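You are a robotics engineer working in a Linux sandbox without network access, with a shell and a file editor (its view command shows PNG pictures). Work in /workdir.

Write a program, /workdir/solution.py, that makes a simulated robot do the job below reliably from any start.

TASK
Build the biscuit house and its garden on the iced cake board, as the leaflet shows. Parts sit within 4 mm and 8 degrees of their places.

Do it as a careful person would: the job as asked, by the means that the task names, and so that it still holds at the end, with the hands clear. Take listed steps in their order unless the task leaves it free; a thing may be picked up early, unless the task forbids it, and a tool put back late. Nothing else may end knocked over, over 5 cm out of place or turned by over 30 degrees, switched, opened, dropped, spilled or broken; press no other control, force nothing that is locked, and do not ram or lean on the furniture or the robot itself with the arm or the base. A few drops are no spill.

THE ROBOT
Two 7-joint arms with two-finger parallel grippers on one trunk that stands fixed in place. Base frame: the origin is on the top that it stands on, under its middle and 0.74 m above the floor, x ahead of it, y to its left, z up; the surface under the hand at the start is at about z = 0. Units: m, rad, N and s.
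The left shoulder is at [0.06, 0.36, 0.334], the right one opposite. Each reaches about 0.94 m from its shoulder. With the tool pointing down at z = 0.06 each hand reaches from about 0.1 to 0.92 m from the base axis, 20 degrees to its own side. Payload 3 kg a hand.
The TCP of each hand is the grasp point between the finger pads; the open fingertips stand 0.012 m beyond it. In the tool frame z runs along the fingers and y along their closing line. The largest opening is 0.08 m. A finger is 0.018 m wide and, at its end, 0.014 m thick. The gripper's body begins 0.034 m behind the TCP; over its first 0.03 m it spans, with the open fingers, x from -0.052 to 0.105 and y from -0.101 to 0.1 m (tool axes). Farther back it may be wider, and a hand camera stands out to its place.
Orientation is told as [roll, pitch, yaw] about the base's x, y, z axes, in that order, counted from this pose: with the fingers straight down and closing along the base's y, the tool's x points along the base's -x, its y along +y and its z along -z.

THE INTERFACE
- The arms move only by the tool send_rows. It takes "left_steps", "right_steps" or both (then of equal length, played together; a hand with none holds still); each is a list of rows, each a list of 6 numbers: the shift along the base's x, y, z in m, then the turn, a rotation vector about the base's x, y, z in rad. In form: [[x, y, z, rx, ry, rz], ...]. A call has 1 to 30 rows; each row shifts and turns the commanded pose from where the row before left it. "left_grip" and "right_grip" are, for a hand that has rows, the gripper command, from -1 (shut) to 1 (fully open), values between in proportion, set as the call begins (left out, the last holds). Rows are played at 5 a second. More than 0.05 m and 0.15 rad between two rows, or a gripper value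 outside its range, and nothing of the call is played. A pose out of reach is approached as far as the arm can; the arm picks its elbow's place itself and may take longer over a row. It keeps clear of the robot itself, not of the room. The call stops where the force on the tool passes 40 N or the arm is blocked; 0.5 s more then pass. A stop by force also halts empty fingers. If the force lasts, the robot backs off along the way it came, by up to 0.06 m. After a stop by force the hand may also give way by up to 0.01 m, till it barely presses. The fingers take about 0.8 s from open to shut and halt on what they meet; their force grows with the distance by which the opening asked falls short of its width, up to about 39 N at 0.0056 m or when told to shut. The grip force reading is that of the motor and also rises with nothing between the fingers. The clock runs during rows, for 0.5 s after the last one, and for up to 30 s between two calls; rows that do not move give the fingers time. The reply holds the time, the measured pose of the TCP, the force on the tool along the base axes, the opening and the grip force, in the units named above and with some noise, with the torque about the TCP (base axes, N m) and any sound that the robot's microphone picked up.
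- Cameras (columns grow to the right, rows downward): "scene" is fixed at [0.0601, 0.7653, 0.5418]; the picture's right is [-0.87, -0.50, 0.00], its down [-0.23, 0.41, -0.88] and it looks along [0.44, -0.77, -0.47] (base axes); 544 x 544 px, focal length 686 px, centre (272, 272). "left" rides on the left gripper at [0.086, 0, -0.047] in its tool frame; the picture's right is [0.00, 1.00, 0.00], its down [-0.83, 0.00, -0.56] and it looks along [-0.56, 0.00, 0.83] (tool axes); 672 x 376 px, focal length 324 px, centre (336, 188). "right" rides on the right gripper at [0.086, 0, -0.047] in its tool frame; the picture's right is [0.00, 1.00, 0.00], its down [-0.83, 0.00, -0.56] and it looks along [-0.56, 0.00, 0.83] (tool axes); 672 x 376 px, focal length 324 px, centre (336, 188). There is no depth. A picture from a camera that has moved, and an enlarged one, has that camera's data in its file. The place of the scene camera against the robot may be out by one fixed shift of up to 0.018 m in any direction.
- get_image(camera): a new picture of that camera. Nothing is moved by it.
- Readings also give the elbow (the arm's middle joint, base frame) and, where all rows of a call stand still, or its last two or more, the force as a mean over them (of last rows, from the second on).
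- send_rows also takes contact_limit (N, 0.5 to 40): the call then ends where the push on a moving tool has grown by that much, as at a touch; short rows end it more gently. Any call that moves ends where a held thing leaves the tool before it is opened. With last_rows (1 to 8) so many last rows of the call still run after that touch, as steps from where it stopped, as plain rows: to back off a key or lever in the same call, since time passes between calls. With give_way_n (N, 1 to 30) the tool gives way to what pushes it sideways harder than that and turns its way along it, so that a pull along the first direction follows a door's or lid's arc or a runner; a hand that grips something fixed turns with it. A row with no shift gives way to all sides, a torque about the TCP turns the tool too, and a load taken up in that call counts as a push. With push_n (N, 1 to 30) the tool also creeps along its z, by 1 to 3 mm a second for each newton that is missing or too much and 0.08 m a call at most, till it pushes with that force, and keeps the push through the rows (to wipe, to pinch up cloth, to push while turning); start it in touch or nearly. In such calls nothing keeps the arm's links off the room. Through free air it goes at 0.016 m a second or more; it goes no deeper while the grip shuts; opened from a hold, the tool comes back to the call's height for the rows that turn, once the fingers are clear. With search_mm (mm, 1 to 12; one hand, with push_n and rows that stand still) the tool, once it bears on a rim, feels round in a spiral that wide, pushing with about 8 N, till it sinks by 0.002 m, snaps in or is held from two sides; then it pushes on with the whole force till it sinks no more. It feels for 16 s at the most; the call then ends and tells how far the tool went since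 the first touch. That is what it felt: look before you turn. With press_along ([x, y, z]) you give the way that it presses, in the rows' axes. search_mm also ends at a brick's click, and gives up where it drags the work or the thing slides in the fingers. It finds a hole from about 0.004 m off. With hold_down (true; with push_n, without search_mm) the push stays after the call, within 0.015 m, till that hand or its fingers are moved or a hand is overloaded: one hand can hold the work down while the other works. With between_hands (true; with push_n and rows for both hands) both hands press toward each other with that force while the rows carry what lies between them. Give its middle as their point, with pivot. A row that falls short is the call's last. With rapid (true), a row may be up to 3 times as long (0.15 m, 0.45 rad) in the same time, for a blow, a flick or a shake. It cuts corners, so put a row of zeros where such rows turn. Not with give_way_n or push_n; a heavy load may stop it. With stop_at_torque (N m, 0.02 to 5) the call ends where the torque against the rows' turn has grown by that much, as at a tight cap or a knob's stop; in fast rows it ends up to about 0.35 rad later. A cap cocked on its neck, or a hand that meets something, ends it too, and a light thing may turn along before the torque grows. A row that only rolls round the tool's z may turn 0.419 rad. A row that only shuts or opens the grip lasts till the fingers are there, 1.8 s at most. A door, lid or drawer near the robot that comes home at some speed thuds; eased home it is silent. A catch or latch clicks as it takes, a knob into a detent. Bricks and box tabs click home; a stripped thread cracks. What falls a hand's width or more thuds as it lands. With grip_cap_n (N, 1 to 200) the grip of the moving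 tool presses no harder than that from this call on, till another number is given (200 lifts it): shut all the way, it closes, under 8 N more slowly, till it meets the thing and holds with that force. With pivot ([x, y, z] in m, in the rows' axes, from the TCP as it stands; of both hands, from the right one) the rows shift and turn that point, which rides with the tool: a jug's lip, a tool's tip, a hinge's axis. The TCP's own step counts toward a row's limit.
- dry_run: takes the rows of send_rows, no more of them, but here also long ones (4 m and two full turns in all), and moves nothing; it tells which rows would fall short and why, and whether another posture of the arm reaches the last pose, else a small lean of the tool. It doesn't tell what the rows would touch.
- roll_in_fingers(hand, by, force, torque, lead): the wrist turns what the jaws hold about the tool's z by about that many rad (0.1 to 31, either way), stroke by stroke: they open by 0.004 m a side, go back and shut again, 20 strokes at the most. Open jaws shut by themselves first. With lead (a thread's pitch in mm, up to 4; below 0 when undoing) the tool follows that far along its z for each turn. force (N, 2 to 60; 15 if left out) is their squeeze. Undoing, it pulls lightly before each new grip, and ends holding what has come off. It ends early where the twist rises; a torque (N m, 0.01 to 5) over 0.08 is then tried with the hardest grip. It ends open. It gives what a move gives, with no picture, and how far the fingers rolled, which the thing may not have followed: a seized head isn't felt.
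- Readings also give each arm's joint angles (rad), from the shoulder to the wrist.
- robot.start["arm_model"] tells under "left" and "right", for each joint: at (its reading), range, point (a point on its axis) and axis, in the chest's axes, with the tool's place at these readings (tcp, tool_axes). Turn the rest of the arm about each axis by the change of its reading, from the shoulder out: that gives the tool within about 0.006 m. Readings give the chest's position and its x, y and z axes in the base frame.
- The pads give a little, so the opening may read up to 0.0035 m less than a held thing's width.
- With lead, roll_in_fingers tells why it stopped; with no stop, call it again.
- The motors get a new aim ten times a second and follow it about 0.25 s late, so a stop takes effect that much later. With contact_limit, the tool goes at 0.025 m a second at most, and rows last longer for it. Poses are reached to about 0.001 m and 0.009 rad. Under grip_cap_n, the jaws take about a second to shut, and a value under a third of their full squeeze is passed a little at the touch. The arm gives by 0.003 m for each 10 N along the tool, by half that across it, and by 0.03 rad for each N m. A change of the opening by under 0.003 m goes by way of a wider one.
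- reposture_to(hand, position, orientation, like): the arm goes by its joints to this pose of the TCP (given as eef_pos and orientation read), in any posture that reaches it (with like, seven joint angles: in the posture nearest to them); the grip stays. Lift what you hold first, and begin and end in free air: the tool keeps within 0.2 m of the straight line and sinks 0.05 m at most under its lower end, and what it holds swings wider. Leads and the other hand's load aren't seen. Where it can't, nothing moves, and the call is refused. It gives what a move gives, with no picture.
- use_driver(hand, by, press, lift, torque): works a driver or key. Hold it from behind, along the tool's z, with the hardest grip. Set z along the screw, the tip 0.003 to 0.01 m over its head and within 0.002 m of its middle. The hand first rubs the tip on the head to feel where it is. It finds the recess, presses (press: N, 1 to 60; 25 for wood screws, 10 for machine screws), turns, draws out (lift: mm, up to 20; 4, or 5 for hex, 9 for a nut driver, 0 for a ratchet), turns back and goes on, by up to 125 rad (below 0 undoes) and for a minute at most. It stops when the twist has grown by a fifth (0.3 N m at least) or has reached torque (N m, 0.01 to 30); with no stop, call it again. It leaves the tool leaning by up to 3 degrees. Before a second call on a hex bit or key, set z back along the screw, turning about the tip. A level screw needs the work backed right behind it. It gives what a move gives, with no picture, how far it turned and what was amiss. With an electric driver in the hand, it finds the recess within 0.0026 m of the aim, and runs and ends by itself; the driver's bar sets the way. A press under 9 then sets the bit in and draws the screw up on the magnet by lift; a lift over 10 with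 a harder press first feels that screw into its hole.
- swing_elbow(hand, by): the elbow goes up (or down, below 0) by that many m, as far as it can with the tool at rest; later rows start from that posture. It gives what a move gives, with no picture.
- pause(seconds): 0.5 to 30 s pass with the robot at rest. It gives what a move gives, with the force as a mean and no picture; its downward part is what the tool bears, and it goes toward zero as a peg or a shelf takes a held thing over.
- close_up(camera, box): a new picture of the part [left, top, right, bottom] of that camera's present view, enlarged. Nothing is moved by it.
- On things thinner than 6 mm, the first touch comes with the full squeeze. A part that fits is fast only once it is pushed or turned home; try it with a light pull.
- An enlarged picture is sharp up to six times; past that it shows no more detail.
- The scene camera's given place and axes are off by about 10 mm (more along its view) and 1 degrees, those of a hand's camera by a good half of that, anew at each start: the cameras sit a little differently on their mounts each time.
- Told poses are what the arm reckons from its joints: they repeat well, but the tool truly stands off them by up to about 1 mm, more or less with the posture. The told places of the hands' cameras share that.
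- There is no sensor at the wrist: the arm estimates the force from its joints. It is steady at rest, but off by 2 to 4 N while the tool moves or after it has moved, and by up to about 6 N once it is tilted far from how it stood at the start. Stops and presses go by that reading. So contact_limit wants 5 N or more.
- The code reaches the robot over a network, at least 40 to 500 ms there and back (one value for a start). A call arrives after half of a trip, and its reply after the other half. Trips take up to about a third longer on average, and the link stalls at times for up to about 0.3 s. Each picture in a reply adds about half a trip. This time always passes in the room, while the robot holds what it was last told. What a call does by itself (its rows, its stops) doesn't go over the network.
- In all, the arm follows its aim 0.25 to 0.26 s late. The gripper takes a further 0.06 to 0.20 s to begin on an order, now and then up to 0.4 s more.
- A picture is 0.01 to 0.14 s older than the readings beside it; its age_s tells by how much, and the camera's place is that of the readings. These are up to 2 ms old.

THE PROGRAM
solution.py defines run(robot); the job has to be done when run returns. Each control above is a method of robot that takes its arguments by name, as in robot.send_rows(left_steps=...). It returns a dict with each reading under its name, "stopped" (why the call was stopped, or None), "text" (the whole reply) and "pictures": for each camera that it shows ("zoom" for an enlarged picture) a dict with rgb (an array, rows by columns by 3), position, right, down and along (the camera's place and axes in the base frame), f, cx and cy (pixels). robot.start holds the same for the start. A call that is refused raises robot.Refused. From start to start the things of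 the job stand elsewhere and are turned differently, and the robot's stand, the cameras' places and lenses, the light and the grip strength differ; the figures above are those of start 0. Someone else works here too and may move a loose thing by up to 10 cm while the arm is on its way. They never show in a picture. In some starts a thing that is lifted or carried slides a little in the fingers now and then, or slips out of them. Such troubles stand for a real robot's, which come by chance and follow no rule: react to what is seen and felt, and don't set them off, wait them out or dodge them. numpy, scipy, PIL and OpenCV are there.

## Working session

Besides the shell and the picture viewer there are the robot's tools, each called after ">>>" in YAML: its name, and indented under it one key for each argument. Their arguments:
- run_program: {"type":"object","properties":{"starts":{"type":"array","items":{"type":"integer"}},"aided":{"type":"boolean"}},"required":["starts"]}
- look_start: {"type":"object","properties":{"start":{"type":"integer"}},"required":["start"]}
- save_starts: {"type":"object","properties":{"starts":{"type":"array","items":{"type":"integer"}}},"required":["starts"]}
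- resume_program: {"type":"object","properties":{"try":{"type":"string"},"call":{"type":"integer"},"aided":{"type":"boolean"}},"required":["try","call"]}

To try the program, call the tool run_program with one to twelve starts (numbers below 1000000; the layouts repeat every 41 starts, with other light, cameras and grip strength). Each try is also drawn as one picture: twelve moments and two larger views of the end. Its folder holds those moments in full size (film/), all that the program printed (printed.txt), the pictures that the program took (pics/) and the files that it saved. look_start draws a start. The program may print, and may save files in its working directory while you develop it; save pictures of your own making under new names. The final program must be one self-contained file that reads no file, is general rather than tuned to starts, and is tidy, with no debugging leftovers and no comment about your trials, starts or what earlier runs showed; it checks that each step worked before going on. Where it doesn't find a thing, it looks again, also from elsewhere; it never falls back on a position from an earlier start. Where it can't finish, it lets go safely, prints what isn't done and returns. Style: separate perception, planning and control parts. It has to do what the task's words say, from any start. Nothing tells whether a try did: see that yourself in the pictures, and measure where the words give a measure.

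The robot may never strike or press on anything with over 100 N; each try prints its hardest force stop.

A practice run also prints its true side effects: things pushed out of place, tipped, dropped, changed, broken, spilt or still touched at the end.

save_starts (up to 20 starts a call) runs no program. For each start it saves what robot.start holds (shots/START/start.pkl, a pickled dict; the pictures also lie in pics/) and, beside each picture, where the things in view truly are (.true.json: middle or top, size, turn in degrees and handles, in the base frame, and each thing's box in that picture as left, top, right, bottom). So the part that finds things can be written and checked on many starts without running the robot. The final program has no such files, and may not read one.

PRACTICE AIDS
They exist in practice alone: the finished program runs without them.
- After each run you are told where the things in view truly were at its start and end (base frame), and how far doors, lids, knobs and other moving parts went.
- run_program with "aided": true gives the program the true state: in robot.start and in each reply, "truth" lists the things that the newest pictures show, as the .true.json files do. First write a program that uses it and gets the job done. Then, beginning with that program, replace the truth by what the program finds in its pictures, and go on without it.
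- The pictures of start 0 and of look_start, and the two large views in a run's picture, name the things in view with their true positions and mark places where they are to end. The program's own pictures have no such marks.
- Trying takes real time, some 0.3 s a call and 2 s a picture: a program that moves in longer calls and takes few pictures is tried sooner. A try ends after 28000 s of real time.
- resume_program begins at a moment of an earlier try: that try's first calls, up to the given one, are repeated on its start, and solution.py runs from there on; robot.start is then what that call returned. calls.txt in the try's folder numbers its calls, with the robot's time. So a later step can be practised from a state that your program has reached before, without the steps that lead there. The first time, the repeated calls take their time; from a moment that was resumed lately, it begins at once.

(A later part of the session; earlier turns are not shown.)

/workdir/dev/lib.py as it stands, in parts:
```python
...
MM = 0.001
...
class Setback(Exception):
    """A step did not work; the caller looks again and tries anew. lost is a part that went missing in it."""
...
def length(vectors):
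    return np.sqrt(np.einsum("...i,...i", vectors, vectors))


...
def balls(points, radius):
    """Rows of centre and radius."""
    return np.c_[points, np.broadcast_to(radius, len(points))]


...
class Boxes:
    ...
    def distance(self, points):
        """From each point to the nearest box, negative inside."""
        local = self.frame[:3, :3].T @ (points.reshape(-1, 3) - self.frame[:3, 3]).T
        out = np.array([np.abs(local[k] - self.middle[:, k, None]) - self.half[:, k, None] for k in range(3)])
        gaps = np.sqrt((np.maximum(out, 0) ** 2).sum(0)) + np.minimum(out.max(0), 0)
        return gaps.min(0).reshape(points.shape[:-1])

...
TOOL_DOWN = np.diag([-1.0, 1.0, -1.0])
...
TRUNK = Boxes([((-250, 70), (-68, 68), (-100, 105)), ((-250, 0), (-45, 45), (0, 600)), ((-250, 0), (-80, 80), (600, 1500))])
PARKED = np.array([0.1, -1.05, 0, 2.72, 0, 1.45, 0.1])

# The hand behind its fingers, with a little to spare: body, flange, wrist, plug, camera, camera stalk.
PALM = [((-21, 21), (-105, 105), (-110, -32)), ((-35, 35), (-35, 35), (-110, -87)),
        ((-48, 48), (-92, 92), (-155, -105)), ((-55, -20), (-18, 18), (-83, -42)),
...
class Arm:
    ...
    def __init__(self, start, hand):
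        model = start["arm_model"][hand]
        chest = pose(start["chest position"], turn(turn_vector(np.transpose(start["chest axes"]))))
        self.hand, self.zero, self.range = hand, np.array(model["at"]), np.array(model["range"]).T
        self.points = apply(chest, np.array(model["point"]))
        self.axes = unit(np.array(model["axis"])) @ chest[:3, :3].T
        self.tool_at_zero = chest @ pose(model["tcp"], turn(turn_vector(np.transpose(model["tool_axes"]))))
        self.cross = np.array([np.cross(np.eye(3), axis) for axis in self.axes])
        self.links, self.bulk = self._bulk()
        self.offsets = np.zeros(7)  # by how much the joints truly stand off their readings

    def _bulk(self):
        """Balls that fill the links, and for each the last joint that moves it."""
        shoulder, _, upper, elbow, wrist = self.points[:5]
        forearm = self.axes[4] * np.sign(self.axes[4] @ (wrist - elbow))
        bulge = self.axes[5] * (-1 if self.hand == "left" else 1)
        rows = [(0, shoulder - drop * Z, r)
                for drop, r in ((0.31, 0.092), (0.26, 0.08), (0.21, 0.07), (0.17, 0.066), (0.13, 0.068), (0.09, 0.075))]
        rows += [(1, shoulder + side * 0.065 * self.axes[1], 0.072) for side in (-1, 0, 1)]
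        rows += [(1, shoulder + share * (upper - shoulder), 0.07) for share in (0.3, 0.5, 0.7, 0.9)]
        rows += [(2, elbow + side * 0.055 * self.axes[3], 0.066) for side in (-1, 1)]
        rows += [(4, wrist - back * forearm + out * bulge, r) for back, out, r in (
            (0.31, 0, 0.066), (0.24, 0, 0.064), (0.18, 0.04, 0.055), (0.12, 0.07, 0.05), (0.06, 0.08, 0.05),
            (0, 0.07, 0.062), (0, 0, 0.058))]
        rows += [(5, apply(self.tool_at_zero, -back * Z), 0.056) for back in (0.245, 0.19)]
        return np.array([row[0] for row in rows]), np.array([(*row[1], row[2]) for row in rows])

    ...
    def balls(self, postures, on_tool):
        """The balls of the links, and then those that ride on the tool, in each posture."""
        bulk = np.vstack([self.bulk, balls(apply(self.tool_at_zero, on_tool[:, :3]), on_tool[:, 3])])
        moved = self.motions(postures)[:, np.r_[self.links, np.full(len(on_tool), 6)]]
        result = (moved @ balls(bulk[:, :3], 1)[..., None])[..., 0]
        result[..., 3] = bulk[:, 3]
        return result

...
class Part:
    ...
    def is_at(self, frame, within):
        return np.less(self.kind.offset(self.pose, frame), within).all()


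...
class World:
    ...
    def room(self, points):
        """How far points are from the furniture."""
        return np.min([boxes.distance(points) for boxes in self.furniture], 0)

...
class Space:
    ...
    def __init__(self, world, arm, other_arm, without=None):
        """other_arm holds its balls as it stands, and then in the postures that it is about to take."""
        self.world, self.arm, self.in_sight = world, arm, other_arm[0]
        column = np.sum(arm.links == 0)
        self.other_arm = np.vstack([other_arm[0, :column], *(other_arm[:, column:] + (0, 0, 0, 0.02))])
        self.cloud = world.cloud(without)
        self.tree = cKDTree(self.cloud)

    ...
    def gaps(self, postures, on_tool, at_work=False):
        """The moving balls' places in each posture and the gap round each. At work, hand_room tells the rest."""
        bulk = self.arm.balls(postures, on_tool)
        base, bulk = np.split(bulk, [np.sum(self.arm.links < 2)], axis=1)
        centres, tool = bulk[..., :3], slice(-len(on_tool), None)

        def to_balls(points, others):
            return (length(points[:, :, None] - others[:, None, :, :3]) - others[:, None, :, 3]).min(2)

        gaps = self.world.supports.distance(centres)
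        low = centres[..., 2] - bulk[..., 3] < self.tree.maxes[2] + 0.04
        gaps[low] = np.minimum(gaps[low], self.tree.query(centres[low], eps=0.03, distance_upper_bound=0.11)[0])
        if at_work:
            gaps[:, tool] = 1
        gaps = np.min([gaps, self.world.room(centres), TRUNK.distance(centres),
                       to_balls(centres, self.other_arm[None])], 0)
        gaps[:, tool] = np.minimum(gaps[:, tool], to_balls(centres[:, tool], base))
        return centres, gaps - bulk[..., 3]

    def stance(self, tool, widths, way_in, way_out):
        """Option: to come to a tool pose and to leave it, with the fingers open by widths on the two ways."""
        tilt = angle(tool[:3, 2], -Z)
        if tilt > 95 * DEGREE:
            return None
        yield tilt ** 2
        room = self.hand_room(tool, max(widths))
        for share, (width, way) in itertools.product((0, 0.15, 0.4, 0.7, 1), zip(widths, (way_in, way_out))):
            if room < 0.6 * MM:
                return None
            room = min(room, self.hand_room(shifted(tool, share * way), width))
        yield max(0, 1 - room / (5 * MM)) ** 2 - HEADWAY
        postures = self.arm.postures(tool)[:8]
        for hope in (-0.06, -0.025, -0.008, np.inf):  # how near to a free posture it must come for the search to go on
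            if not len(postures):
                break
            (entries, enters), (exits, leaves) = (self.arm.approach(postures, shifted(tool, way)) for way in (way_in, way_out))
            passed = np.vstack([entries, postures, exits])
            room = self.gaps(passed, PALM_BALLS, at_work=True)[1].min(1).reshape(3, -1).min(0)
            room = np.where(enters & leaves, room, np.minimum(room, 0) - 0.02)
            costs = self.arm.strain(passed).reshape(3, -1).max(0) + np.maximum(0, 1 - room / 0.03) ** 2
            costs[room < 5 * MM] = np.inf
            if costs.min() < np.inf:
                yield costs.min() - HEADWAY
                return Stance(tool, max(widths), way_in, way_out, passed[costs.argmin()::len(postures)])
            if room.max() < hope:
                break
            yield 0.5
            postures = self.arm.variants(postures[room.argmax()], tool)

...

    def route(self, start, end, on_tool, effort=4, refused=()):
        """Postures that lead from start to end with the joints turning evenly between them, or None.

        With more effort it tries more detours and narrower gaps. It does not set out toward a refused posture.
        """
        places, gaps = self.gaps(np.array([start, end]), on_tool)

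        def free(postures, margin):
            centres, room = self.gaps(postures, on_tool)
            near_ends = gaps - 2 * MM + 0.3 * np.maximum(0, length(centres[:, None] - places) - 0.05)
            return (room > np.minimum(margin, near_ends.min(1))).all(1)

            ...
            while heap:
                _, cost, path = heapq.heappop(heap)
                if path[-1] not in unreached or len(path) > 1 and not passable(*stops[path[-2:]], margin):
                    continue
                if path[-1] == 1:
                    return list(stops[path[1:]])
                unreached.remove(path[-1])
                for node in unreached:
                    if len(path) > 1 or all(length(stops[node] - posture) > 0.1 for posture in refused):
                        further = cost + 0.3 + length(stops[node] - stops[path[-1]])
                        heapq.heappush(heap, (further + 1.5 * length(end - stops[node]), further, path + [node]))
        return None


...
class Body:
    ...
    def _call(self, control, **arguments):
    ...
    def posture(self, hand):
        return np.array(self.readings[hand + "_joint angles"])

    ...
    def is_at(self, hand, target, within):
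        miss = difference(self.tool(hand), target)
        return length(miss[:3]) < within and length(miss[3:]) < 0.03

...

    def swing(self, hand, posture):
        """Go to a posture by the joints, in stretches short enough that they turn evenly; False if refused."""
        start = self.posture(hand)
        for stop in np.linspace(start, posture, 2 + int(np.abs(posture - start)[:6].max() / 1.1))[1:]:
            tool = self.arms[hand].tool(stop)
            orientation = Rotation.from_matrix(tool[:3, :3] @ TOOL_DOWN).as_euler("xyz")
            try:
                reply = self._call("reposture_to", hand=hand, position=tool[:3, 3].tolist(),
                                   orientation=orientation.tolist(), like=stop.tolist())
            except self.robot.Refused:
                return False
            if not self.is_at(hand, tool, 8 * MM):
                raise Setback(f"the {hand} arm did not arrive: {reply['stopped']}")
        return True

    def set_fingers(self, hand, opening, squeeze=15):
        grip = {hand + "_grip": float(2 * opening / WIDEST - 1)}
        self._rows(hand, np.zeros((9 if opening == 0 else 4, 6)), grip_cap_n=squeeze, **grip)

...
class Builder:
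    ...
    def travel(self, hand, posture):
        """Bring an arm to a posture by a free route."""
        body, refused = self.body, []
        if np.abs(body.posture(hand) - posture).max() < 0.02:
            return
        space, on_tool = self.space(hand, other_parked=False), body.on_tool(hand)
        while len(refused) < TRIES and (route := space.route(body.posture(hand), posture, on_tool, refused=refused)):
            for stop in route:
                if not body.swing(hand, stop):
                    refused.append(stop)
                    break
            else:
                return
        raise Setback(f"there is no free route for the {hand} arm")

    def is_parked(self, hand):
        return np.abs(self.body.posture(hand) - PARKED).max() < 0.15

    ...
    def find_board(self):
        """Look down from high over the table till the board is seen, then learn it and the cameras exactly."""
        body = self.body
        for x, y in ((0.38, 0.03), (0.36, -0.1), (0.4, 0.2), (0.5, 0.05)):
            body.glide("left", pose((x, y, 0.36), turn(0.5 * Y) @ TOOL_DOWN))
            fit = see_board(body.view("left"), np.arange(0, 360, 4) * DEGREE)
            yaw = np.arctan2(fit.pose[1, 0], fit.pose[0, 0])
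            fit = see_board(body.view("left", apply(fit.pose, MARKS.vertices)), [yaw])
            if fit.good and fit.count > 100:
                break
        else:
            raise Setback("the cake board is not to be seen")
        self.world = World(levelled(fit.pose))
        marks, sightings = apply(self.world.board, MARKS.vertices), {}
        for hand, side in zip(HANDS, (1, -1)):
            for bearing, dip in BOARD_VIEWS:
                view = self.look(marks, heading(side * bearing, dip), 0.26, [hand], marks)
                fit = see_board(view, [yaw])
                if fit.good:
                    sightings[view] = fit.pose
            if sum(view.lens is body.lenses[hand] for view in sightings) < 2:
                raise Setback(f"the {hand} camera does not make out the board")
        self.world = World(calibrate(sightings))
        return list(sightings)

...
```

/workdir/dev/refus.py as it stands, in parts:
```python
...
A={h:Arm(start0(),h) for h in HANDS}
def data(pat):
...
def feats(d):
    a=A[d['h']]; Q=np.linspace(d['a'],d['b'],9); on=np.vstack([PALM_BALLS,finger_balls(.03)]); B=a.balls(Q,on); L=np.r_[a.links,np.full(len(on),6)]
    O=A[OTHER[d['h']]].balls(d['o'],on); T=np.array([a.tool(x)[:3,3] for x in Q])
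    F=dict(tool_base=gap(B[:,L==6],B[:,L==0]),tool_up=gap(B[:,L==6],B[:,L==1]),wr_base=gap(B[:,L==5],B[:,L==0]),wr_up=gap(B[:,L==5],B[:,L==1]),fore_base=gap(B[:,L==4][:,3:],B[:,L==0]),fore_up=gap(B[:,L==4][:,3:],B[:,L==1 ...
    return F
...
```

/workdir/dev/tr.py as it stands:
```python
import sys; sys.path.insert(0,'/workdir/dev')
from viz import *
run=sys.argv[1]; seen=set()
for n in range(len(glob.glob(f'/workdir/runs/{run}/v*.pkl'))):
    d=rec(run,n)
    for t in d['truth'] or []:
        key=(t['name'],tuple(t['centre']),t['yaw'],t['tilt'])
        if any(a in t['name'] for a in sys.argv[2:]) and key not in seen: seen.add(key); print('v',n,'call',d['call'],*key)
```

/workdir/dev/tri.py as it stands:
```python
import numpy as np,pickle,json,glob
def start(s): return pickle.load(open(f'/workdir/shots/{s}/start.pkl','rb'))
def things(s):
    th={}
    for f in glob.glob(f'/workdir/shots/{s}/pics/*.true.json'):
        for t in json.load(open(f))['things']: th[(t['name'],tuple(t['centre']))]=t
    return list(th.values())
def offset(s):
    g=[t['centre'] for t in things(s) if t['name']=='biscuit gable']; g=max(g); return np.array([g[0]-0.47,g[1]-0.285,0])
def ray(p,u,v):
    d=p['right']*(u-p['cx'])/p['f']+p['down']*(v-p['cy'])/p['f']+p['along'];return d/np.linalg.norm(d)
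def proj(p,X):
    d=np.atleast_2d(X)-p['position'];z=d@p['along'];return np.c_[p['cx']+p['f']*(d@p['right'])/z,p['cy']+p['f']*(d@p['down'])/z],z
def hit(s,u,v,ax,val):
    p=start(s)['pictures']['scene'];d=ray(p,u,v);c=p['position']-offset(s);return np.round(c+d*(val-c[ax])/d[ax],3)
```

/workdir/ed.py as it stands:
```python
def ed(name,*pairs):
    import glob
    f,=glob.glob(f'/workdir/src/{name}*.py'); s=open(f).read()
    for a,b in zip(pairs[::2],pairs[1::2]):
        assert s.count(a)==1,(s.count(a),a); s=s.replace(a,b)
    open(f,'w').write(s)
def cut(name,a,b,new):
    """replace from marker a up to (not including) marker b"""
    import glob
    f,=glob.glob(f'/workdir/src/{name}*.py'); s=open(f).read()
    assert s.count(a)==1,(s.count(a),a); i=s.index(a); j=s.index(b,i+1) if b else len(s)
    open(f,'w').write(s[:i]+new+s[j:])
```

```bash
cd /workdir && cat dev/logger.py dev/refus.py ed.py build.py lg.sh; ls runs | tail -20; ls dev
```

```text
# ---- development logger ----
np.set_printoptions(suppress=True,linewidth=200)
import pickle as _pk, time as _tm, traceback as _tb
def _fmt(T): return '%s %s'%((T[:3,3]*1e3).round(1),Rotation.from_matrix(T[:3,:3]).as_euler('xyz',degrees=True).round(1))
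def _ff(f): return 'None' if f is None else '%s sup %.2f n %d rough %.2f doubt %.2f'%(_fmt(f.pose),f.support,f.count,f.roughness,f.doubt*1e3)
_S=dict(n=0,calls=0,truth={},builder=None); _LOG=open('log.txt','w')
def _log(*a): print('[%d %.0fs cpu%.0f]'%(_S['calls'],_S.get('clock',0),_tm.process_time()),*a,file=_LOG,flush=True)
_call0=Body._call
def _call1(self,control,**a):
    _S['calls']+=1
    try: r=_call0(self,control,**a)
    except self.robot.Refused as e: _S['calls']-=1; _log('REFUSED',e,a.get('hand') and self.posture(a['hand']),np.round(a.get('like',0),2)); raise
    _S['clock']=self.readings['clock']; _S['lasttruth']=r.get('truth')
    h=a.get('hand') or ('left' if 'left_steps' in a else 'right')
    odd={k:v for k,v in r.items() if not k.startswith(('left_','right_','chest')) and k not in ('clock','text','pictures','truth','taken') and v is not None and 'allow a turn' not in k}
    if control=='reposture_to':
        _log('  repost',h,np.round(a['like'],2),'dq %.2f'%np.abs(self.posture(h)-a['like']).max(),((self.tool(h)[:3,3]-a['position'])*1e3).round(1),'w',self.opening(h),odd or '')
    elif control=='send_rows':
        rows=np.array(a[h+'_steps'])
        _log('  rows',h,len(rows),(rows.sum(0)*1e3).round(1),{k:round(v,2) for k,v in a.items() if 'steps' not in k},'->',r[h+'_eef_pos'],r[h+'_orientation'],'F',r[h+'_ft_force'],'w',self.opening(h),r[h+'_finger_force'],odd or '')
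    return r
Body._call=_call1
_view0=View.__init__
def _view1(self,picture,lens,q,rb):
    _view0(self,picture,lens,q,rb); self.n=_S['n']; _S['n']+=1; b=_S['builder']
    hand=[h for h in HANDS if b.body.lenses[h] is lens][0]
    p=dict(picture); p['rgb']=cv2.imencode('.png',np.asarray(p['rgb'],'u1'))[1]
    w=b.world
    _pk.dump(dict(picture=p,hand=hand,balls=rb.astype('f4'),mount=lens.mount,offsets=lens.arm.offsets,gains=lens.gains,truth=_S.get('lasttruth'),call=_S['calls'],q=b.body.posture(hand),
        board=w and w.board,parts=w and [(q.kind.name,q.pose) for q in w.parts]),open('v%03d.pkl'%self.n,'wb'))
    _log('  view',self.n,hand,'f %.0f'%self.focal,'eye',self.eye.round(3),'along',self.frame[:3,2].round(2))
View.__init__=_view1
_b0=Builder.__init__
def _b1(self,robot): _S['builder']=self; _b0(self,robot)
Builder.__init__=_b1
def _wrap(name,say):
    f=globals()[name]
    def g(*a,**k):
        r=f(*a,**k); _log(name,say(r,*a)); return r
    globals()[name]=g
_wrap('see_board',lambda r,*a:_ff(r))
_wrap('calibrate',lambda r,s:_fmt(r)+''.join('\n     %s %s %s'%(h,_fmt(l.mount),(l.arm.offsets*1e3).round(1)) for h,l in _S['builder'].body.lenses.items()))
_wrap('search',lambda r,k,v,*a:'%s %s'%(k.name,_ff(r)))
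def _saytrack(r,k,g,l,v,c,*a):
    _pk.dump(dict(kind=k.name,guess=g,leeway=l,views=[(x.n,None) for x in v],cloud=c.astype('f4'),result=r.pose),open('t%03d_%s.pkl'%(_S['calls'],k.name.split()[0]),'wb'))
    return '%s %s %s moved %s'%(k.name,[x.n for x in v],_ff(r),_fmt(inverse(g)@r.pose))
_wrap('track',_saytrack)
_wrap('fit_resting',lambda r,k,*a:'%s %s'%(k.name,_ff(r)))
def _eul(T): return Rotation.from_matrix(T[:3,:3]@TOOL_DOWN).as_euler('xyz',degrees=True).round()
def _meth(name,say):
    f=getattr(Builder,name)
    def g(self,*a,**k):
        _log('>>',name,say(*a))
        try: return f(self,*a,**k)
        except Setback as e: _log('!!',name,e); raise
    setattr(Builder,name,g)
_meth('advance',lambda p:'%s %d'%(p[0].kind.name,len(p)))
_meth('come_to',lambda h,s:'%s %s %s goal %s'%(h,(s.tool[:3,3]*1e3).round(1),_eul(s.tool),s.goal is not None and _fmt(s.goal)))
_meth('take',lambda t:'%s %s grip %s tool %s q %s'%(t.hand,_fmt(t.part.pose),(t.grip.tool[:3,3]*1e3).round(),_eul(t.taking.tool),t.taking.postures[1].round(1)))
for _n in ('seek','review','let_go'): _meth(_n,lambda *a:'')
_run0=run
def run(robot):
    try: _run0(robot)
    except Exception: print(_tb.format_exc()[-200:]); _log(_tb.format_exc())
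    print('calls',_S['calls'],'views',_S['n'],'clock',_S.get('clock'),'cpu %.0f'%_tm.process_time())
import sys,re; sys.path.insert(0,'/workdir/dev')
from viz import *
np.set_printoptions(suppress=True,linewidth=200,precision=2)
num=lambda s:np.array([float(x) for x in re.findall(r'-?\d+\.?\d*',s)])
A={h:Arm(start0(),h) for h in HANDS}
def data(pat):
  D=[]
  for f in sorted(glob.glob(f'/workdir/runs/{pat}/log.txt')):
    q={h:A[h].zero for h in HANDS}; last=None
    for l in open(f):
        m=re.search(r'repost (\w+) \[(.*?)\] dq (\S+)',l)
        if m: t=num(m[2]); D.append(dict(ok=1,h=m[1],a=q[m[1]],b=t,o=q[OTHER[m[1]]],dq=float(m[3]),id=f.split('/')[-2]+l.split()[0])); q[m[1]]=t
        m=re.search(r'REFUSED.*?\[(.*?)\] \[(.*?)\]',l)
        if m:
            a=num(m[1]); h=min(HANDS[::-1],key=lambda h:length(q[h]-a)); 
            h=re.search(r'hand=(\w+)',l)[1] if 'hand=' in l else h
            D.append(dict(ok=0,h=h,a=a,b=num(m[2]),o=q[OTHER[h]],dq=0,id=f.split('/')[-2]+l.split()[0]))
  return D
def gap(P,Q): return (length(P[:,:,None,:3]-Q[:,None,:,:3])-P[:,:,None,3]-Q[:,None,:,3]).min((1,2))
def feats(d):
    a=A[d['h']]; Q=np.linspace(d['a'],d['b'],9); on=np.vstack([PALM_BALLS,finger_balls(.03)]); B=a.balls(Q,on); L=np.r_[a.links,np.full(len(on),6)]
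    O=A[OTHER[d['h']]].balls(d['o'],on); T=np.array([a.tool(x)[:3,3] for x in Q])
    F=dict(tool_base=gap(B[:,L==6],B[:,L==0]),tool_up=gap(B[:,L==6],B[:,L==1]),wr_base=gap(B[:,L==5],B[:,L==0]),wr_up=gap(B[:,L==5],B[:,L==1]),fore_base=gap(B[:,L==4][:,3:],B[:,L==0]),fore_up=gap(B[:,L==4][:,3:],B[:,L==1][:,:3]),tool_fore=gap(B[:,L==6],B[:,L==4][:,:5]),other=gap(B[:,L>0],O),lim=np.minimum(Q-a.range[0],a.range[1]-Q).min(1),sink=T[:,2]-min(T[0,2],T[-1,2]),trunk=(TRUNK.distance(B[...,:3])-B[...,3]).min(1))
    return F
if __name__=='__main__':
    D=data(sys.argv[1]); 
    for d in D: d['F']=feats(d)
    keys=list(D[0]['F']); ok=[d for d in D if d['ok'] and d['dq']<.15]; no=[d for d in D if not d['ok']]
    print(len(ok),len(no),sum(d['dq']>=.15 for d in D))
    for k in keys:
        print('%10s'%k,'ok path',np.sort([d['F'][k].min()*1e3 for d in ok])[[0,2,5,10,30]].round(),'ok end',np.sort([d['F'][k][-1]*1e3 for d in ok])[[0,2,5,10,30]].round(),'refused path',np.percentile([d['F'][k].min()*1e3 for d in no],[5,25,50,75]).round())
def ed(name,*pairs):
    import glob
    f,=glob.glob(f'/workdir/src/{name}*.py'); s=open(f).read()
    for a,b in zip(pairs[::2],pairs[1::2]):
        assert s.count(a)==1,(s.count(a),a); s=s.replace(a,b)
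    open(f,'w').write(s)
def cut(name,a,b,new):
    """replace from marker a up to (not including) marker b"""
    import glob
    f,=glob.glob(f'/workdir/src/{name}*.py'); s=open(f).read()
    assert s.count(a)==1,(s.count(a),a); i=s.index(a); j=s.index(b,i+1) if b else len(s)
    open(f,'w').write(s[:i]+new+s[j:])
"""python build.py [dev|final]: joins src/ into solution.py (and lib.py for offline tests)."""
import glob,sys
code=''.join(open(f).read() for f in sorted(glob.glob('/workdir/src/[0-8]*.py'))).rstrip()+'\n'
open('/workdir/dev/lib.py','w').write(code)
if len(sys.argv)>1:
    if sys.argv[1]!='final': code+='\n\n'+open('/workdir/dev/logger.py').read()+''.join('\n'+open(f).read() for f in sys.argv[2:])
    open('/workdir/solution.py','w').write(code)
#!/bin/bash
# lg.sh RUN FROM TO [grep -v pattern]
awk -v a=$2 -v b=$3 '{ if (substr($1,1,1)=="[") n=substr($1,2)+0; if (n>=a && n<=b) print }' /workdir/runs/$1/log.txt | grep -v -E "${4:-XXXX}" | sed -E "s/ +/ /g; s/\[ /[/g; s/ [0-9]+s cpu[0-9]+\]/]/; s/'grip_cap_n'/cap/; s/'contact_limit'/lim/; s/\{'stopped': .stopped in (row [0-9]+) \((left|right) hand\): the force on the tool changed.*/TOUCH \1/; s/ \{\} / /" | cut -c1-${5:-200}
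007_start0
008_start0
009_start0
009_start11
009_start16
009_start37
009_start5
009_start7
010_start0
011_start0
011_start1
011_start2
012_start0
012_start1
012_start2
013_start11
013_start16
013_start5
013_start7
014_start5
base0.py
evalstock.py
fitboard.py
g0.pkl
kin0.py
lib.py
logger.py
mock.py
mont.py
plans.py
refus.py
rowerr.py
stress.py
tr.py
tri.py
tv.py
viz.py
why.py
```

```bash
cd /workdir && python dev/refus.py "01[23]*" && grep -h REFUSED runs/013_start*/log.txt | sed -E 's/ +/ /g' | cut -c1-260 | awk 'NR%6==1' | head -24; cat dev/mock.py dev/why.py | head -120
```

```text
2107 216 21
 tool_base ok path [23. 26. 32. 37. 60.] ok end [23. 32. 37. 46. 78.] refused path [ 49. 107. 119. 135.]
   tool_up ok path [24. 25. 25. 32. 44.] ok end [25. 31. 32. 37. 50.] refused path [ 36.  97. 109. 117.]
   wr_base ok path [62. 62. 63. 69. 93.] ok end [ 62.  63.  69.  86. 104.] refused path [ 99. 173. 175. 208.]
     wr_up ok path [ 8.  8.  9. 14. 26.] ok end [ 8.  9. 14. 17. 53.] refused path [ 43. 121. 122. 186.]
 fore_base ok path [39. 39. 57. 68. 87.] ok end [39. 44. 62. 78. 96.] refused path [ 70.  80.  86. 162.]
   fore_up ok path [ 1.  4.  6. 12. 25.] ok end [ 4.  6. 13. 21. 28.] refused path [-17. -15.   7. 149.]
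 tool_fore ok path [30. 31. 36. 42. 44.] ok end [30. 32. 42. 44. 45.] refused path [45. 56. 65. 85.]
     other ok path [-6. -5. -5. -3. -2.] ok end [-6. -5. -5. -3. -2.] refused path [ -2.  20. 362. 446.]
       lim ok path [ 76.  76.  76. 107. 137.] ok end [ 76.  76. 107. 137. 146.] refused path [ 97. 147. 147. 247.]
      sink ok path [-66. -29. -16. -10.  -4.] ok end [0. 0. 0. 0. 0.] refused path [-1.  0.  0.  0.]
     trunk ok path [ 9.  9. 25. 26. 30.] ok end [ 9. 25. 26. 29. 37.] refused path [ 90. 121. 145. 165.]
[403 838s cpu77] REFUSED it found no way there; nothing moved [-0.452 -0.356 0.382 2.876 -1.131 0.098 -0.822] [-0.63 -0.52 0.72 2.89 -1.93 -0.12 -1.62]
[464 992s cpu125] REFUSED it found no way there; nothing moved [-0.279 -0.845 -0.599 2.697 -0.536 1.672 0.068] [ 0.18 -0.8 -1.41 2.89 -1.36 1.32 0.07]
[470 1001s cpu125] REFUSED it found no way there; nothing moved [-0.304 -0.527 -0.695 2.3 -0.525 1.688 -0.211] [ 0.18 -0.8 -1.41 2.89 -1.36 1.32 0.07]
[545 1218s cpu215] REFUSED it found no way there; nothing moved [-0.291 -0.412 -0.974 2.836 -0.51 1.1 -1.405] [ 0.18 -0.79 -1.41 2.89 -1.35 1.31 0.07]
[552 1229s cpu215] REFUSED it found no way there; nothing moved [-0.061 -0.667 -0.934 2.48 -0.744 1.665 -0.614] [ 0.18 -0.79 -1.41 2.89 -1.35 1.31 0.07]
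[578 1316s cpu278] REFUSED it found no way there; nothing moved [-0.84 -0.438 -0.356 2.737 0.182 1.55 -2.752] [-0.81 0.08 -0.33 2.79 0.37 1.07 -3.03]
[584 1321s cpu278] REFUSED it found no way there; nothing moved [-0.84 -0.436 -0.358 2.737 0.183 1.55 -2.752] [-0.81 0.08 -0.33 2.79 0.37 1.07 -3.03]
[604 1378s cpu304] REFUSED it found no way there; nothing moved [-0.246 -0.55 -0.733 2.292 -0.541 1.705 -0.183] [ 0.18 -0.81 -1.42 2.89 -1.36 1.33 0.08]
[631 1464s cpu359] REFUSED it found no way there; nothing moved [-0.705 -0.942 -0.347 2.885 0.246 1.403 -1.297] [-0.81 0.08 -0.32 2.79 0.37 1.07 -3.03]
[637 1471s cpu360] REFUSED it found no way there; nothing moved [-0.812 -0.442 -0.38 2.737 0.176 1.55 -2.738] [-0.81 0.08 -0.32 2.79 0.37 1.07 -3.03]
[656 1518s cpu378] REFUSED it found no way there; nothing moved [-0.293 -0.841 -0.592 2.698 -0.529 1.663 0.063] [ 0.18 -0.81 -1.42 2.89 -1.36 1.33 0.08]
[662 1526s cpu378] REFUSED it found no way there; nothing moved [-0.298 -0.524 -0.698 2.297 -0.524 1.682 -0.204] [ 0.18 -0.81 -1.42 2.89 -1.36 1.33 0.08]
[688 1608s cpu430] REFUSED it found no way there; nothing moved [-0.74 -0.194 -0.443 2.803 0.232 1.265 -2.869] [-0.75 0.08 -0.38 2.79 0.38 1.07 -3.04]
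[708 1662s cpu454] REFUSED it found no way there; nothing moved [-0.23 -0.555 -0.845 2.887 -0.686 1.189 0.122] [ 0.18 -0.79 -1.41 2.89 -1.35 1.31 0.07]
[714 1670s cpu455] REFUSED it found no way there; nothing moved [-0.204 -0.565 -0.759 2.299 -0.557 1.71 -0.164] [ 0.18 -0.79 -1.41 2.89 -1.35 1.31 0.07]
[736 1744s cpu496] REFUSED it found no way there; nothing moved [ 1.93 0.346 -1.85 2.822 -2.648 -0.435 -0.665] [ 1.81 0.14 -1.56 2.89 -2.71 -0.34 -0.48]
[742 1750s cpu497] REFUSED it found no way there; nothing moved [ 1.93 0.344 -1.85 2.822 -2.648 -0.435 -0.665] [ 1.81 0.14 -1.56 2.89 -2.71 -0.34 -0.48]
[760 1792s cpu513] REFUSED it found no way there; nothing moved [-0.243 -0.543 -0.737 2.285 -0.546 1.707 -0.183] [ 0.19 -0.83 -1.43 2.89 -1.37 1.35 0.08]
[776 1853s cpu544] REFUSED it found no way there; nothing moved [ 0.869 0.508 0.393 2.231 -0.265 0.047 -0.195] [ 0.67 0.77 0.65 1.93 -0.35 0.61 0.41]
[819 1942s cpu565] REFUSED it found no way there; nothing moved [-0.33 -0.845 -0.478 2.553 -0.449 1.817 0. ] [ 0.17 -0.78 -1.4 2.89 -1.34 1.3 0.07]
[825 1951s cpu565] REFUSED it found no way there; nothing moved [-0.476 -0.684 -0.702 2.391 -0.661 1.705 -0.34 ] [ 0.17 -0.78 -1.4 2.89 -1.34 1.3 0.07]
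[853 2034s cpu598] REFUSED it found no way there; nothing moved [-0.853 -0.435 -0.335 2.737 0.188 1.55 -2.751] [-0.86 0.08 -0.28 2.79 0.37 1.07 -3.03]
[873 2078s cpu614] REFUSED it found no way there; nothing moved [-0.229 -0.552 -0.846 2.885 -0.681 1.185 0.115] [ 0.17 -0.79 -1.4 2.89 -1.35 1.31 0.07]
[879 2086s cpu614] REFUSED it found no way there; nothing moved [-0.19 -0.569 -0.773 2.295 -0.562 1.714 -0.164] [ 0.17 -0.79 -1.4 2.89 -1.35 1.31 0.07]
"""Kinematic stand-in for the robot."""
import sys; sys.path.insert(0,'/workdir/dev')
from viz import *
import tri
class Mock:
    class Refused(Exception): pass
    def __init__(s,n):
        s.start=tri.start(n); s.arms={h:Arm(s.start,h) for h in HANDS}; s.q={h:s.arms[h].zero.copy() for h in HANDS}; s.w={h:.08 for h in HANDS}; s.n=0
    def out(s):
        o={'stopped':None}; s.n+=1
        for h in HANDS:
            T=s.arms[h].tool(s.q[h]); o[h+'_eef_pos']=T[:3,3]; o[h+'_orientation']=Rotation.from_matrix(T[:3,:3]@TOOL_DOWN).as_euler('xyz'); o[h+'_joint angles']=s.q[h]; o[h+'_gripper_width']=s.w[h]
        return o
    def reposture_to(s,hand,position,orientation,like): s.q[hand]=np.array(like); return s.out()
    def send_rows(s,**a):
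        for h in HANDS:
            if h+'_grip' in a: s.w[h]=max(0.006,(a[h+'_grip']+1)*.04)
            for r in a.get(h+'_steps',[]):
                T=s.arms[h].tool(s.q[h]); s.q[h]=s.arms[h].approach(s.q[h][None],pose(T[:3,3]+r[:3],turn(r[3:])@T[:3,:3]))[0][0]
        return s.out()
def true_world(n):
    o=tri.offset(n); W=World(pose(o+[0.355,-0.005,0.0226]))
    for kind,xs,ys in ((WALL,(240,286),(285,)),(ROOF,(332,378),(285,)),(GABLE,(424,470),(285,)),(FENCE,(360,),(-240,-345)),(SHORT_TREE,(415,),(-240,-345)),(TALL_TREE,(470,),(-240,-345)),(DOOR,(305,),(-240,))):
        for x in xs:
            for y in ys: W.parts.append(Part(kind,shifted(spot(x,y,10,90),o)))
    for t in tri.things(n):
        for k in (CHIMNEY,ORANGE,PURPLE,YELLOW):
            if k.name in t['name']:
                R=turn(Z*t['yaw']*DEGREE)@turn(X*t['tilt']*DEGREE); T=pose(np.array(t['centre'])-R@k.solid.middle,R); T[2,3]-=(apply(T,k.skin)[:,2]-W.floor(apply(T,k.skin))).min(); W.parts.append(Part(k,T))
    return W
import sys,time; sys.path.insert(0,'/workdir/dev')
from mock import *
import collections
# why do stances fail?
def why(s,tool,widths,wi,wo):
    if angle(tool[:3,2],-Z)>95*DEGREE: return 'tilt'
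    if s.hand_room(tool,max(widths))<.6e-3: return 'hand'
    if min(s.hand_room(shifted(tool,sh*w),wd) for sh in (.15,.4,.7,1) for wd,w in zip(widths,(wi,wo)))<.6e-3: return 'handway'
    P=s.arm.postures(tool)[:8]
    if not len(P): return 'ik'
    (en,a),(ex,b)=(s.arm.approach(P,shifted(tool,w)) for w in (wi,wo))
    if not (a&b).any(): return 'ikway'
    g=s.gaps(np.vstack([en,P,ex]),PALM_BALLS,True)[1]; room=g.min(1).reshape(3,-1).min(0)
    if not (a&b&(room>5e-3)).any(): return 'arm'
    return 'OK'
def report(n,kind,idx,pi=0):
    m=Mock(n); b=Builder(m); W=b.world=true_world(n); done=[]
    for pl in W.places[:idx]:
        ps=[p for p in W.parts if p.kind is pl.kind and p not in done]
        if ps: ps[0].pose=pl.pose; done.append(ps[0])
    pl=W.places[idx]; p=[p for p in W.parts if p.kind is kind and p not in done][pi]; print(n,kind.name,fmt(p.pose))
    for h in HANDS:
        s=b.space(h,p,True); C=collections.Counter()
        for g in grips(kind):
            rank=['tilt','hand','handway','ik','ikway','arm','OK']
            t=max((why(s,T,(g.width+EASE,g.width),-.065*T[:3,2],Z*(max(kind.sinks,25)+35)*MM) for T in [p.pose@tw@g.tool for tw in kind.twins]),key=rank.index)
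            u=max((why(s,T,(g.width,g.width+EASE),Z*(kind.sinks+45)*MM,-.07*T[:3,2]) for T in [shifted(pl.pose@tw@g.tool,.002*Z) for tw in kind.twins]),key=rank.index)
            if 'OK' in (t,u): print('  ',h,(g.tool[:3,3]*1e3).round(),g.tool[:3,2].round(2),'y',g.tool[:3,1].round(),t,u)
if __name__=='__main__':
    report(5,DOOR,4); report(5,CHIMNEY,7)
def blame(s,T,ways):
    P=s.arm.postures(T)[:8]
    if not len(P): return
    A=[s.arm.approach(P,shifted(T,w)) for w in ways]; ok=A[0][1]&A[1][1]
    if not ok.any(): return
    Q=np.stack([A[0][0],P,A[1][0]],1)[ok]; best=None
    for q in Q:
        c,gp=s.gaps(q,PALM_BALLS,True); i,j=np.unravel_index(gp.argmin(),gp.shape); pt=c[i,j]; d=length(s.other_arm[:,:3]-pt)-s.other_arm[:,3]
        o=dict(trunk=TRUNK.distance(pt[None])[0],other=d.min(),room=s.world.room(pt[None])[0],sup=s.world.supports.distance(pt[None])[0] if j<11 else 9,cloud=s.tree.query(pt)[0] if j<11 else 9)
        k=min(o,key=o.get); r=(round(gp[i,j]*1e3),'stage %d ball %d %s %.0f(%d)'%(i,j,k,o[k]*1e3,d.argmin()),pt.round(2).tolist(),q[1].round(1).tolist())
        best=max(best or r,r)
    return best
def setup(n,kind,idx):
    b=Builder(Mock(n)); W=b.world=true_world(n); done=[]
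    for pl in W.places[:idx]:
        ps=[p for p in W.parts if p.kind is pl.kind and p not in done]
        if ps: ps[0].pose=pl.pose; done.append(ps[0])
    return b,W,[p for p in W.parts if p.kind is kind and p not in done][0]
```

```bash
cd /workdir && cat > /tmp/r.py <<'E'
import sys; sys.path.insert(0,'/workdir/dev')
from refus import *
D=data('01[23]*'); print(A['left'].range)
seen=[]
for d in D:
    if d['ok']: continue
    if any(length(d['b']-s['b'])<.15 and d['h']==s['h'] for s in seen):
        [s for s in seen if length(d['b']-s['b'])<.15 and d['h']==s['h']][0]['n']+=1; continue
    d['n']=1; seen.append(d)
for d in seen:
    F=feats(d); lim=dict(tool_base=25,tool_up=25,wr_base=40,wr_up=10,fore_base=40,fore_up=8,tool_fore=30,other=20,lim=90,trunk=10)
    why={k:(round(F[k][0]*1e3),round(F[k][-1]*1e3)) for k in lim if F[k].min()*1e3<lim[k]}
    print(d['id'][4:],d['n'],d['h'][0],d['a'].round(1),d['b'].round(1),why)
E
python /tmp/r.py | sed -E 's/ +/ /g; s/\[ /[/g'
```

```text
[[-2.86 -1.73 -2.86 0.1 -2.86 -0.58 -3.65]
 [2.86 1.73 2.86 3.04 2.86 3.12 2.08]]
start1[72 1 r [0.8 0.4 0.4 2.3 -0.2 0.2 -3.3] [0.8 -0.6 0.3 2.9 -0.4 -0.4 -1.3] {}
start11[403 1 r [-0.5 -0.4 0.4 2.9 -1.1 0.1 -0.8] [-0.6 -0.5 0.7 2.9 -1.9 -0.1 -1.6] {}
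start11[403 1 r [-0.5 -0.4 0.4 2.9 -1.1 0.1 -0.8] [-0.7 -0.3 0.1 2.9 -1.9 -0.3 -1.4] {}
start11[403 1 r [-0.5 -0.4 0.4 2.9 -1.1 0.1 -0.8] [-0.5 -0.3 0.5 2.9 -1.8 -0.2 -1.5] {}
start11[403 1 r [-0.5 -0.4 0.4 2.9 -1.1 0.1 -0.8] [-0.5 -0.5 0.5 2.8 -1.8 -0.2 -1.5] {}
start11[462 78 r [-0.2 -0.6 -0.8 2.9 -0.7 1.2 0.1] [0.2 -0.8 -1.4 2.9 -1.4 1.3 0.1] {'fore_up': (60, -15)}
start11[489 1 r [-0.2 0.1 -0. 2.5 -1.2 -0.1 1.6] [-0.3 -0.1 0.3 2.6 -2. -0.3 1.7] {}
start11[489 1 r [-0.2 0.1 -0. 2.5 -1.2 -0.1 1.6] [-0.4 -0. 0.4 2.7 -2.3 -0.3 1.6] {}
start11[490 1 r [-0.2 -0. 0.1 2.6 -1.8 -0.2 1.6] [-0.4 -0.2 0.4 2.7 -2.5 -0.4 1.6] {}
start11[491 1 r [-0.1 -0.4 -0.1 2.9 -1.6 -0.2 1.3] [-0.6 0.1 0.6 2.8 -2. -0.2 0.9] {}
start11[577 48 r [-0.8 -0.4 -0.4 2.7 0.2 1.5 -2.8] [-0.8 0.1 -0.3 2.8 0.4 1.1 -3. ] {'other': (-4, -3)}
start11[577 1 r [-0.8 -0.4 -0.4 2.7 0.2 1.5 -2.8] [-0.8 -0.2 -0.4 2.8 0.2 1.3 -2.9] {'other': (-4, -4)}
start11[732 1 r [0.2 -0.2 -0.6 2.3 -2. 0.2 -0.4] [1.2 0.2 -1.6 2.9 -2.7 -0.4 -0.9] {'tool_up': (315, 24), 'wr_up': (273, -6)}
start11[735 9 r [1.2 0.3 -1.4 2.8 -2.7 -0.4 -0.9] [1.8 0.1 -1.6 2.9 -2.7 -0.3 -0.5] {'wr_up': (14, -8)}
start11[765 2 r [0.5 -1. -1. 2.8 -0.8 1.7 0.1] [0.9 -0.8 -1.7 2.8 -1.2 1.3 0.3] {'fore_up': (66, 0)}
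start11[776 1 l [0.9 0.5 0.4 2.2 -0.3 0. -0.2] [0.7 0.8 0.6 1.9 -0.4 0.6 0.4] {'other': (73, 14)}
start11[787 1 r [-0. -1. -0.3 2.6 0.3 1.6 -0.8] [-1.1 -0.5 -0.2 2.8 -0.3 1.4 -2.1] {'other': (48, -5)}
start11[794 1 r [-0.7 -0.6 -0.6 2.4 -0.2 1.6 -2.9] [-0.8 -1.3 -0.9 2. -0.6 2.1 -2.8] {'other': (9, 6)}
start11[838 1 l [0.9 0.5 0.4 2.2 -0. 0. -0.2] [0.7 0.7 0.6 1.9 -0.2 0.6 0.4] {'other': (43, 9)}
start11[895 1 l [0.9 0.4 0.3 2.3 -0.1 -0.3 -0.2] [0.7 0.7 0.6 2. -0.3 0.4 0.4] {}
start11[906 1 r [-0.7 -1.1 -0.4 2.4 0.5 1.5 -1.8] [-0.9 -0. -0.4 2.8 0.2 1.1 -2.9] {'other': (9, 1)}
start16[500 1 r [-0.6 -0.3 -0.3 2.9 -0.1 1.1 -3. ] [-0.6 -1.2 -0.1 2.3 -0.7 1.6 -3.4] {}
start16[521 1 r [0.1 -1.1 0. 2.7 0. 1.4 0.1] [-0.8 0. 1. 2.8 -0.4 1.5 -1.2] {}
start16[523 1 r [-1. -0.2 1.2 2.7 -0.9 1.2 -1.3] [-1.8 0.5 1.6 2.9 -0.9 1.1 -2.1] {'fore_up': (53, 5)}
start16[523 3 r [-1. -0.2 1.2 2.7 -0.9 1.2 -1.3] [-2.1 0.8 1.8 2.9 -1.2 1.1 -2.8] {'fore_up': (53, -7)}
start16[527 1 r [-1.4 0.2 1.3 2.9 -0.8 1. -2.7] [-1.9 0.9 2. 2.9 -1. 1.1 -2.4] {}
start16[529 4 r [-1.6 0.9 2. 2.9 -0.9 1.2 -2.5] [-1.4 0.7 1.6 2.9 -1. 0.9 -2.4] {'fore_up': (25, -14)}
start16[532 20 r [-1.6 0.9 2. 2.9 -0.9 1.2 -2.5] [-1.4 0.7 1.7 2.9 -1.1 0.9 -2.6] {'fore_up': (26, -17)}
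start16[552 1 r [-1.1 0.4 1.1 2.6 -2. 0.7 -0.5] [-0.4 -0.1 0.1 2.9 -2. -0.4 0.6] {}
start16[552 1 r [-1.1 0.4 1.1 2.6 -2. 0.7 -0.5] [-0.5 -0.3 0.5 2.9 -2. -0.4 0.4] {}
start16[554 1 r [-0.9 0.1 0.6 2.7 -2. -0. -0.1] [-0.6 0.2 0.1 2.8 -2.5 -0.4 0.5] {}
start5[217 1 l [-1.4 0.3 1. 2.8 -2.3 -0.4 -2.7] [-1.7 -0.2 0.2 2.9 -1.9 -0.4 -2.5] {}
start5[217 1 l [-1.4 0.3 1. 2.8 -2.3 -0.4 -2.7] [-0.4 -0.2 0.5 2.8 -1.9 -0.4 -1.1] {}
start5[218 1 l [-0.5 0.1 1.1 2.3 -2.3 -0.3 -1.4] [0.1 -0. 0.6 2.5 -2.3 0.1 -0.6] {}
start5[218 1 l [-0.5 0.1 1.1 2.3 -2.3 -0.3 -1.4] [0.2 -0. 0.7 2.5 -2.2 0.1 -0.5] {}
start5[218 1 l [-0.5 0.1 1.1 2.3 -2.3 -0.3 -1.4] [0.2 -0.2 0.6 2.5 -2.1 0. -0.6] {}
start5[255 1 r [-0.7 -0.2 1.4 2.3 2.5 -0.2 -0.6] [-0.1 -0. 1. 2.3 1.6 0. -1.5] {}
start5[256 4 r [0.2 -0.3 0.3 2.6 2.4 -0.2 -0.7] [0.5 -0. 0.3 2.4 1.5 0.1 -1.6] {}
start5[257 3 r [0.3 -0.6 0.3 2.8 2.5 -0.2 -0.7] [0.6 -0.2 0.3 2.6 1.6 0. -1.5] {}
start5[262 2 r [0.2 -0.3 0.3 2.6 2.2 -0.1 -0.5] [0.5 -0. 0.3 2.5 1.4 0.1 -1.4] {}
start5[263 3 r [0.4 -0.6 0.3 2.9 2.3 -0.2 -0.4] [0.6 -0.2 0.3 2.6 1.5 0. -1.4] {}
start5[266 6 r [0.1 -0.3 0.5 2.6 2.1 -0.1 -0.3] [0.4 -0. 0.4 2.5 1.3 0.1 -1.3] {}
start5[267 3 r [0.2 -0.4 -0.1 2.8 1.5 0. -0.1] [0.6 0. 0.1 2.5 0.6 0.3 -1.7] {}
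start5[273 1 r [0. -0.4 0.1 2.8 1.6 0.1 -0.2] [0.5 0. 0.2 2.5 0.7 0.3 -1.7] {}
```

```bash
cd /workdir && cat > /tmp/e.py <<'E'
from ed import *
ed('20',
'''        self.offsets = np.zeros(7)  # by how much the joints truly stand off their readings
''','''        self.offsets = np.zeros(7)  # by how much the joints truly stand off their readings
        self.refused = []  # postures that the robot would not go to
''',
'''        rows = [(0, shoulder - drop * Z, r)
                for drop, r in ((0.31, 0.092), (0.26, 0.08), (0.21, 0.07), (0.17, 0.066), (0.13, 0.068), (0.09, 0.075))]
        rows += [(1, shoulder + side * 0.065 * self.axes[1], 0.072) for side in (-1, 0, 1)]
''','''        rows = [(0, shoulder - drop * Z, r) for drop, r in COLUMN]
        rows += [(0, shoulder + side * 0.065 * self.axes[1], 0.075) for side in (-1, 0, 1)]
''',
'''PARKED = np.array([0.1, -1.05, 0, 2.72, 0, 1.45, 0.1])
''','''PARKED = np.array([0.1, -1.05, 0, 2.72, 0, 1.45, 0.1])
# The column that carries an arm: depths under the shoulder, and its radius there.
COLUMN = ((0.31, 0.092), (0.26, 0.08), (0.21, 0.07), (0.17, 0.066), (0.13, 0.068), (0.09, 0.075))
''')
ed('40',
'''        column = np.sum(arm.links == 0)
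        self.other_arm = np.vstack([other_arm[0, :column], *(other_arm[:, column:] + (0, 0, 0, 0.02))])
''','''        self.other_arm = np.vstack([other_arm[0, :len(COLUMN)], *(other_arm[:, len(COLUMN):] + (0, 0, 0, 0.02))])
''',
'''    def route(self, start, end, on_tool, effort=4, refused=()):''','''    def route(self, start, end, on_tool, effort=4):''',
''' and narrower gaps. It does not set out toward a refused posture.''',''' and narrower gaps.''',
'''                    if len(path) > 1 or all(length(stops[node] - posture) > 0.1 for posture in refused):
                        further = cost + 0.3 + length(stops[node] - stops[path[-1]])
                        heapq.heappush(heap, (further + 1.5 * length(end - stops[node]), further, path + [node]))
''','''                    further = cost + 0.3 + length(stops[node] - stops[path[-1]])
                    heapq.heappush(heap, (further + 1.5 * length(end - stops[node]), further, path + [node]))
''')
cut('40','''        bulk = self.arm.balls(postures, on_tool)
''','''    def stance(''','''        bulk = self.arm.balls(postures, on_tool)
        links = np.r_[self.arm.links, np.full(len(on_tool), 6)]
        centres, radii = bulk[:, len(COLUMN):, :3], bulk[:, len(COLUMN):, 3]

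        def to_balls(others):
            return length(centres[:, :, None] - others[:, None, :, :3]) - others[:, None, :, 3]

        gaps = self.world.supports.distance(centres)
        low = centres[..., 2] - radii < self.tree.maxes[2] + 0.04
        gaps[low] = np.minimum(gaps[low], self.tree.query(centres[low], eps=0.03, distance_upper_bound=0.11)[0])
        if at_work:
            gaps[:, -len(on_tool):] = 1
        may_meet = links[len(COLUMN):, None] >= links[links < 2] + 4
        gaps = np.min([gaps, self.world.room(centres), TRUNK.distance(centres), to_balls(self.other_arm[None]).min(2),
                       to_balls(bulk[:, links < 2]).min(2, initial=1, where=may_meet)], 0) - radii
        for refused in self.arm.refused:
            gaps = np.minimum(gaps, 0.1 * length(postures - refused)[:, None] - 0.015)
        return centres, gaps

''')
cut('50','''    def swing(''','''    def set_fingers''','''    def _reposture(self, hand, posture):
        tool = self.arms[hand].tool(posture)
        orientation = Rotation.from_matrix(tool[:3, :3] @ TOOL_DOWN).as_euler("xyz")
        try:
            reply = self._call("reposture_to", hand=hand, position=tool[:3, 3].tolist(),
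                               orientation=orientation.tolist(), like=posture.tolist())
        except self.robot.Refused:
            return False
        if not self.is_at(hand, tool, 8 * MM):
            raise Setback(f"the {hand} arm did not arrive: {reply['stopped']}")
        return True

    def swing(self, hand, start, end):
        """Turn the joints evenly from one posture to another; tells whether the robot went all the way.

        A stretch that is long, or for which the robot finds no way, is taken in halves.
        """
        span, middle = np.abs(end - start)[:6].max(), (start + end) / 2
        if span < 1.1 and self._reposture(hand, end):
            return True
        if span > 0.15:
            return self.swing(hand, start, middle) and self.swing(hand, middle, end)
        self.arms[hand].refused.append(end)
        return False

''')
cut('60','''        body, refused = self.body, []''','''    def is_parked''','''        body = self.body
        if np.abs(body.posture(hand) - posture).max() < 0.02:
            return
        space, on_tool = self.space(hand, other_parked=False), body.on_tool(hand)
        for _ in range(3):
            route = space.route(body.posture(hand), posture, on_tool)
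            if route and all(body.swing(hand, body.posture(hand), stop) for stop in route):
                return
        raise Setback(f"there is no free route for the {hand} arm")

''')
E
python - < /tmp/e.py && python build.py && sed -i 's/fore_up=gap(B\[:,L==4\]\[:,3:\],B\[:,L==1\]\[:,:3\])/fore_up=gap(B[:,L==4][:,3:],B[:,6:9])/' dev/refus.py && ./lg.sh 013_start5 200 300 "repost|rows|view|REFUSED" 170 | head -40; python dev/tr.py 013_start5 chimney
```

```text
[203] track roof [56, 57] [339.3 11.3 77.8] [49.7 -0. 0.3] sup 0.98 n 390 rough 0.15 doubt 0.97 moved [-0.2 -0.9 0.2] [-0.3 0.3 0.3]
[203] >> advance roof 1
[203] >> take left [281.7 184.5 9.5] [0.1 0.3 89.9] grip [65. 0. 31.] tool [0. 45. 90.] q [-1.2 0.9 0.6 2.7 -2.5 -0.3 -2.9]
[204] >> come_to left [281.8 250. 48.4] [0. 45. 90.] goal False
[216] >> come_to left [272.5 -71.8 105.1] [59. 27. -143.] goal [339.4 -102.6 78.4] [50. -0. 179.9]
[224] track roof [59, 60] [336.2 -105.5 131.8] [49.7 -3. 176.2] sup 0.99 n 290 rough 0.08 doubt 1.05 moved [2.5 -0.4 -4.6] [-0.2 -4.7 0. ]
[230] track roof [61, 62] [338.9 -101.8 78. ] [50.1 0. -179.8] sup 0.99 n 291 rough 0.13 doubt 0.98 moved [0.6 -0.8 0.3] [0.1 0.2 0.2]
[230] >> advance chimney 1
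[241] fit_resting chimney [93.6 -238. -0.2] [-0.2 0. 102. ] sup 1.00 n 217 rough 0.25 doubt 0.73
[241] >> take right [309.2 -340.1 9.6] [-0.1 0.2 89.9] grip [0. 0. 25.] tool [0. -0. -90.] q [-0.2 0.3 0.6 2.8 1.9 -0.2 -0. ]
[242] >> come_to right [309.2 -340. 34.6] [0. -0. -90.] goal False
[254] >> come_to right [189.4 185. 35.9] [-0. -0. -90.] goal [189.7 184.9 10. ] [0. 0. 89.9]
[263] !! come_to there is no free route for the right arm
[263] !! advance there is no free route for the right arm
[263] >> advance chimney 1
[263] >> come_to right [189.4 185. 35.9] [-0. -0. -90.] goal [189.7 184.9 10. ] [0. 0. 89.9]
[272] !! come_to there is no free route for the right arm
[272] !! advance there is no free route for the right arm
[272] >> advance chimney 1
[272] >> come_to right [189.4 185. 35.9] [-0. -0. -90.] goal [189.7 184.9 10. ] [0. 0. 89.9]
[281] track fence [66, 67] [189.8 183.9 65.5] [0.1 0.1 91. ] sup 1.00 n 141 rough 0.08 doubt 0.93 moved [-0.9 0.8 0.4] [-0.1 0. 1.3]
[285] !! advance it met something on the way down
[285] >> advance chimney 1
[285] >> come_to right [281.2 183.7 35.5] [-0. -0. 89.] goal [281.7 184.8 10. ] [0. 0. -90.1]
[292] track fence [68, 69] [281.8 184.4 65.8] [-0.5 1. -91.9] sup 0.99 n 127 rough 0.07 doubt 0.91 moved [-0.2 -0.6 0.7] [-0.3 1.1 -1.7]
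[298] track fence [70, 71] [281.3 184.3 9.9] [-0. 0. -90.] sup 0.99 n 131 rough 0.11 doubt 0.99 moved [0.5 -0.5 -0.1] [-0. 0. 0.1]
[298] >> advance chimney 1
v 0 call 2 biscuit chimney (0.094, -0.238, 0.021) -80.0 0Traceback (most recent call last):
  File "/workdir/dev/tr.py", line 7, in <module>
    key=(t['name'],tuple(t['centre']),t['yaw'],t['tilt'])
                                      ~^^^^^^^
KeyError: 'yaw'
```

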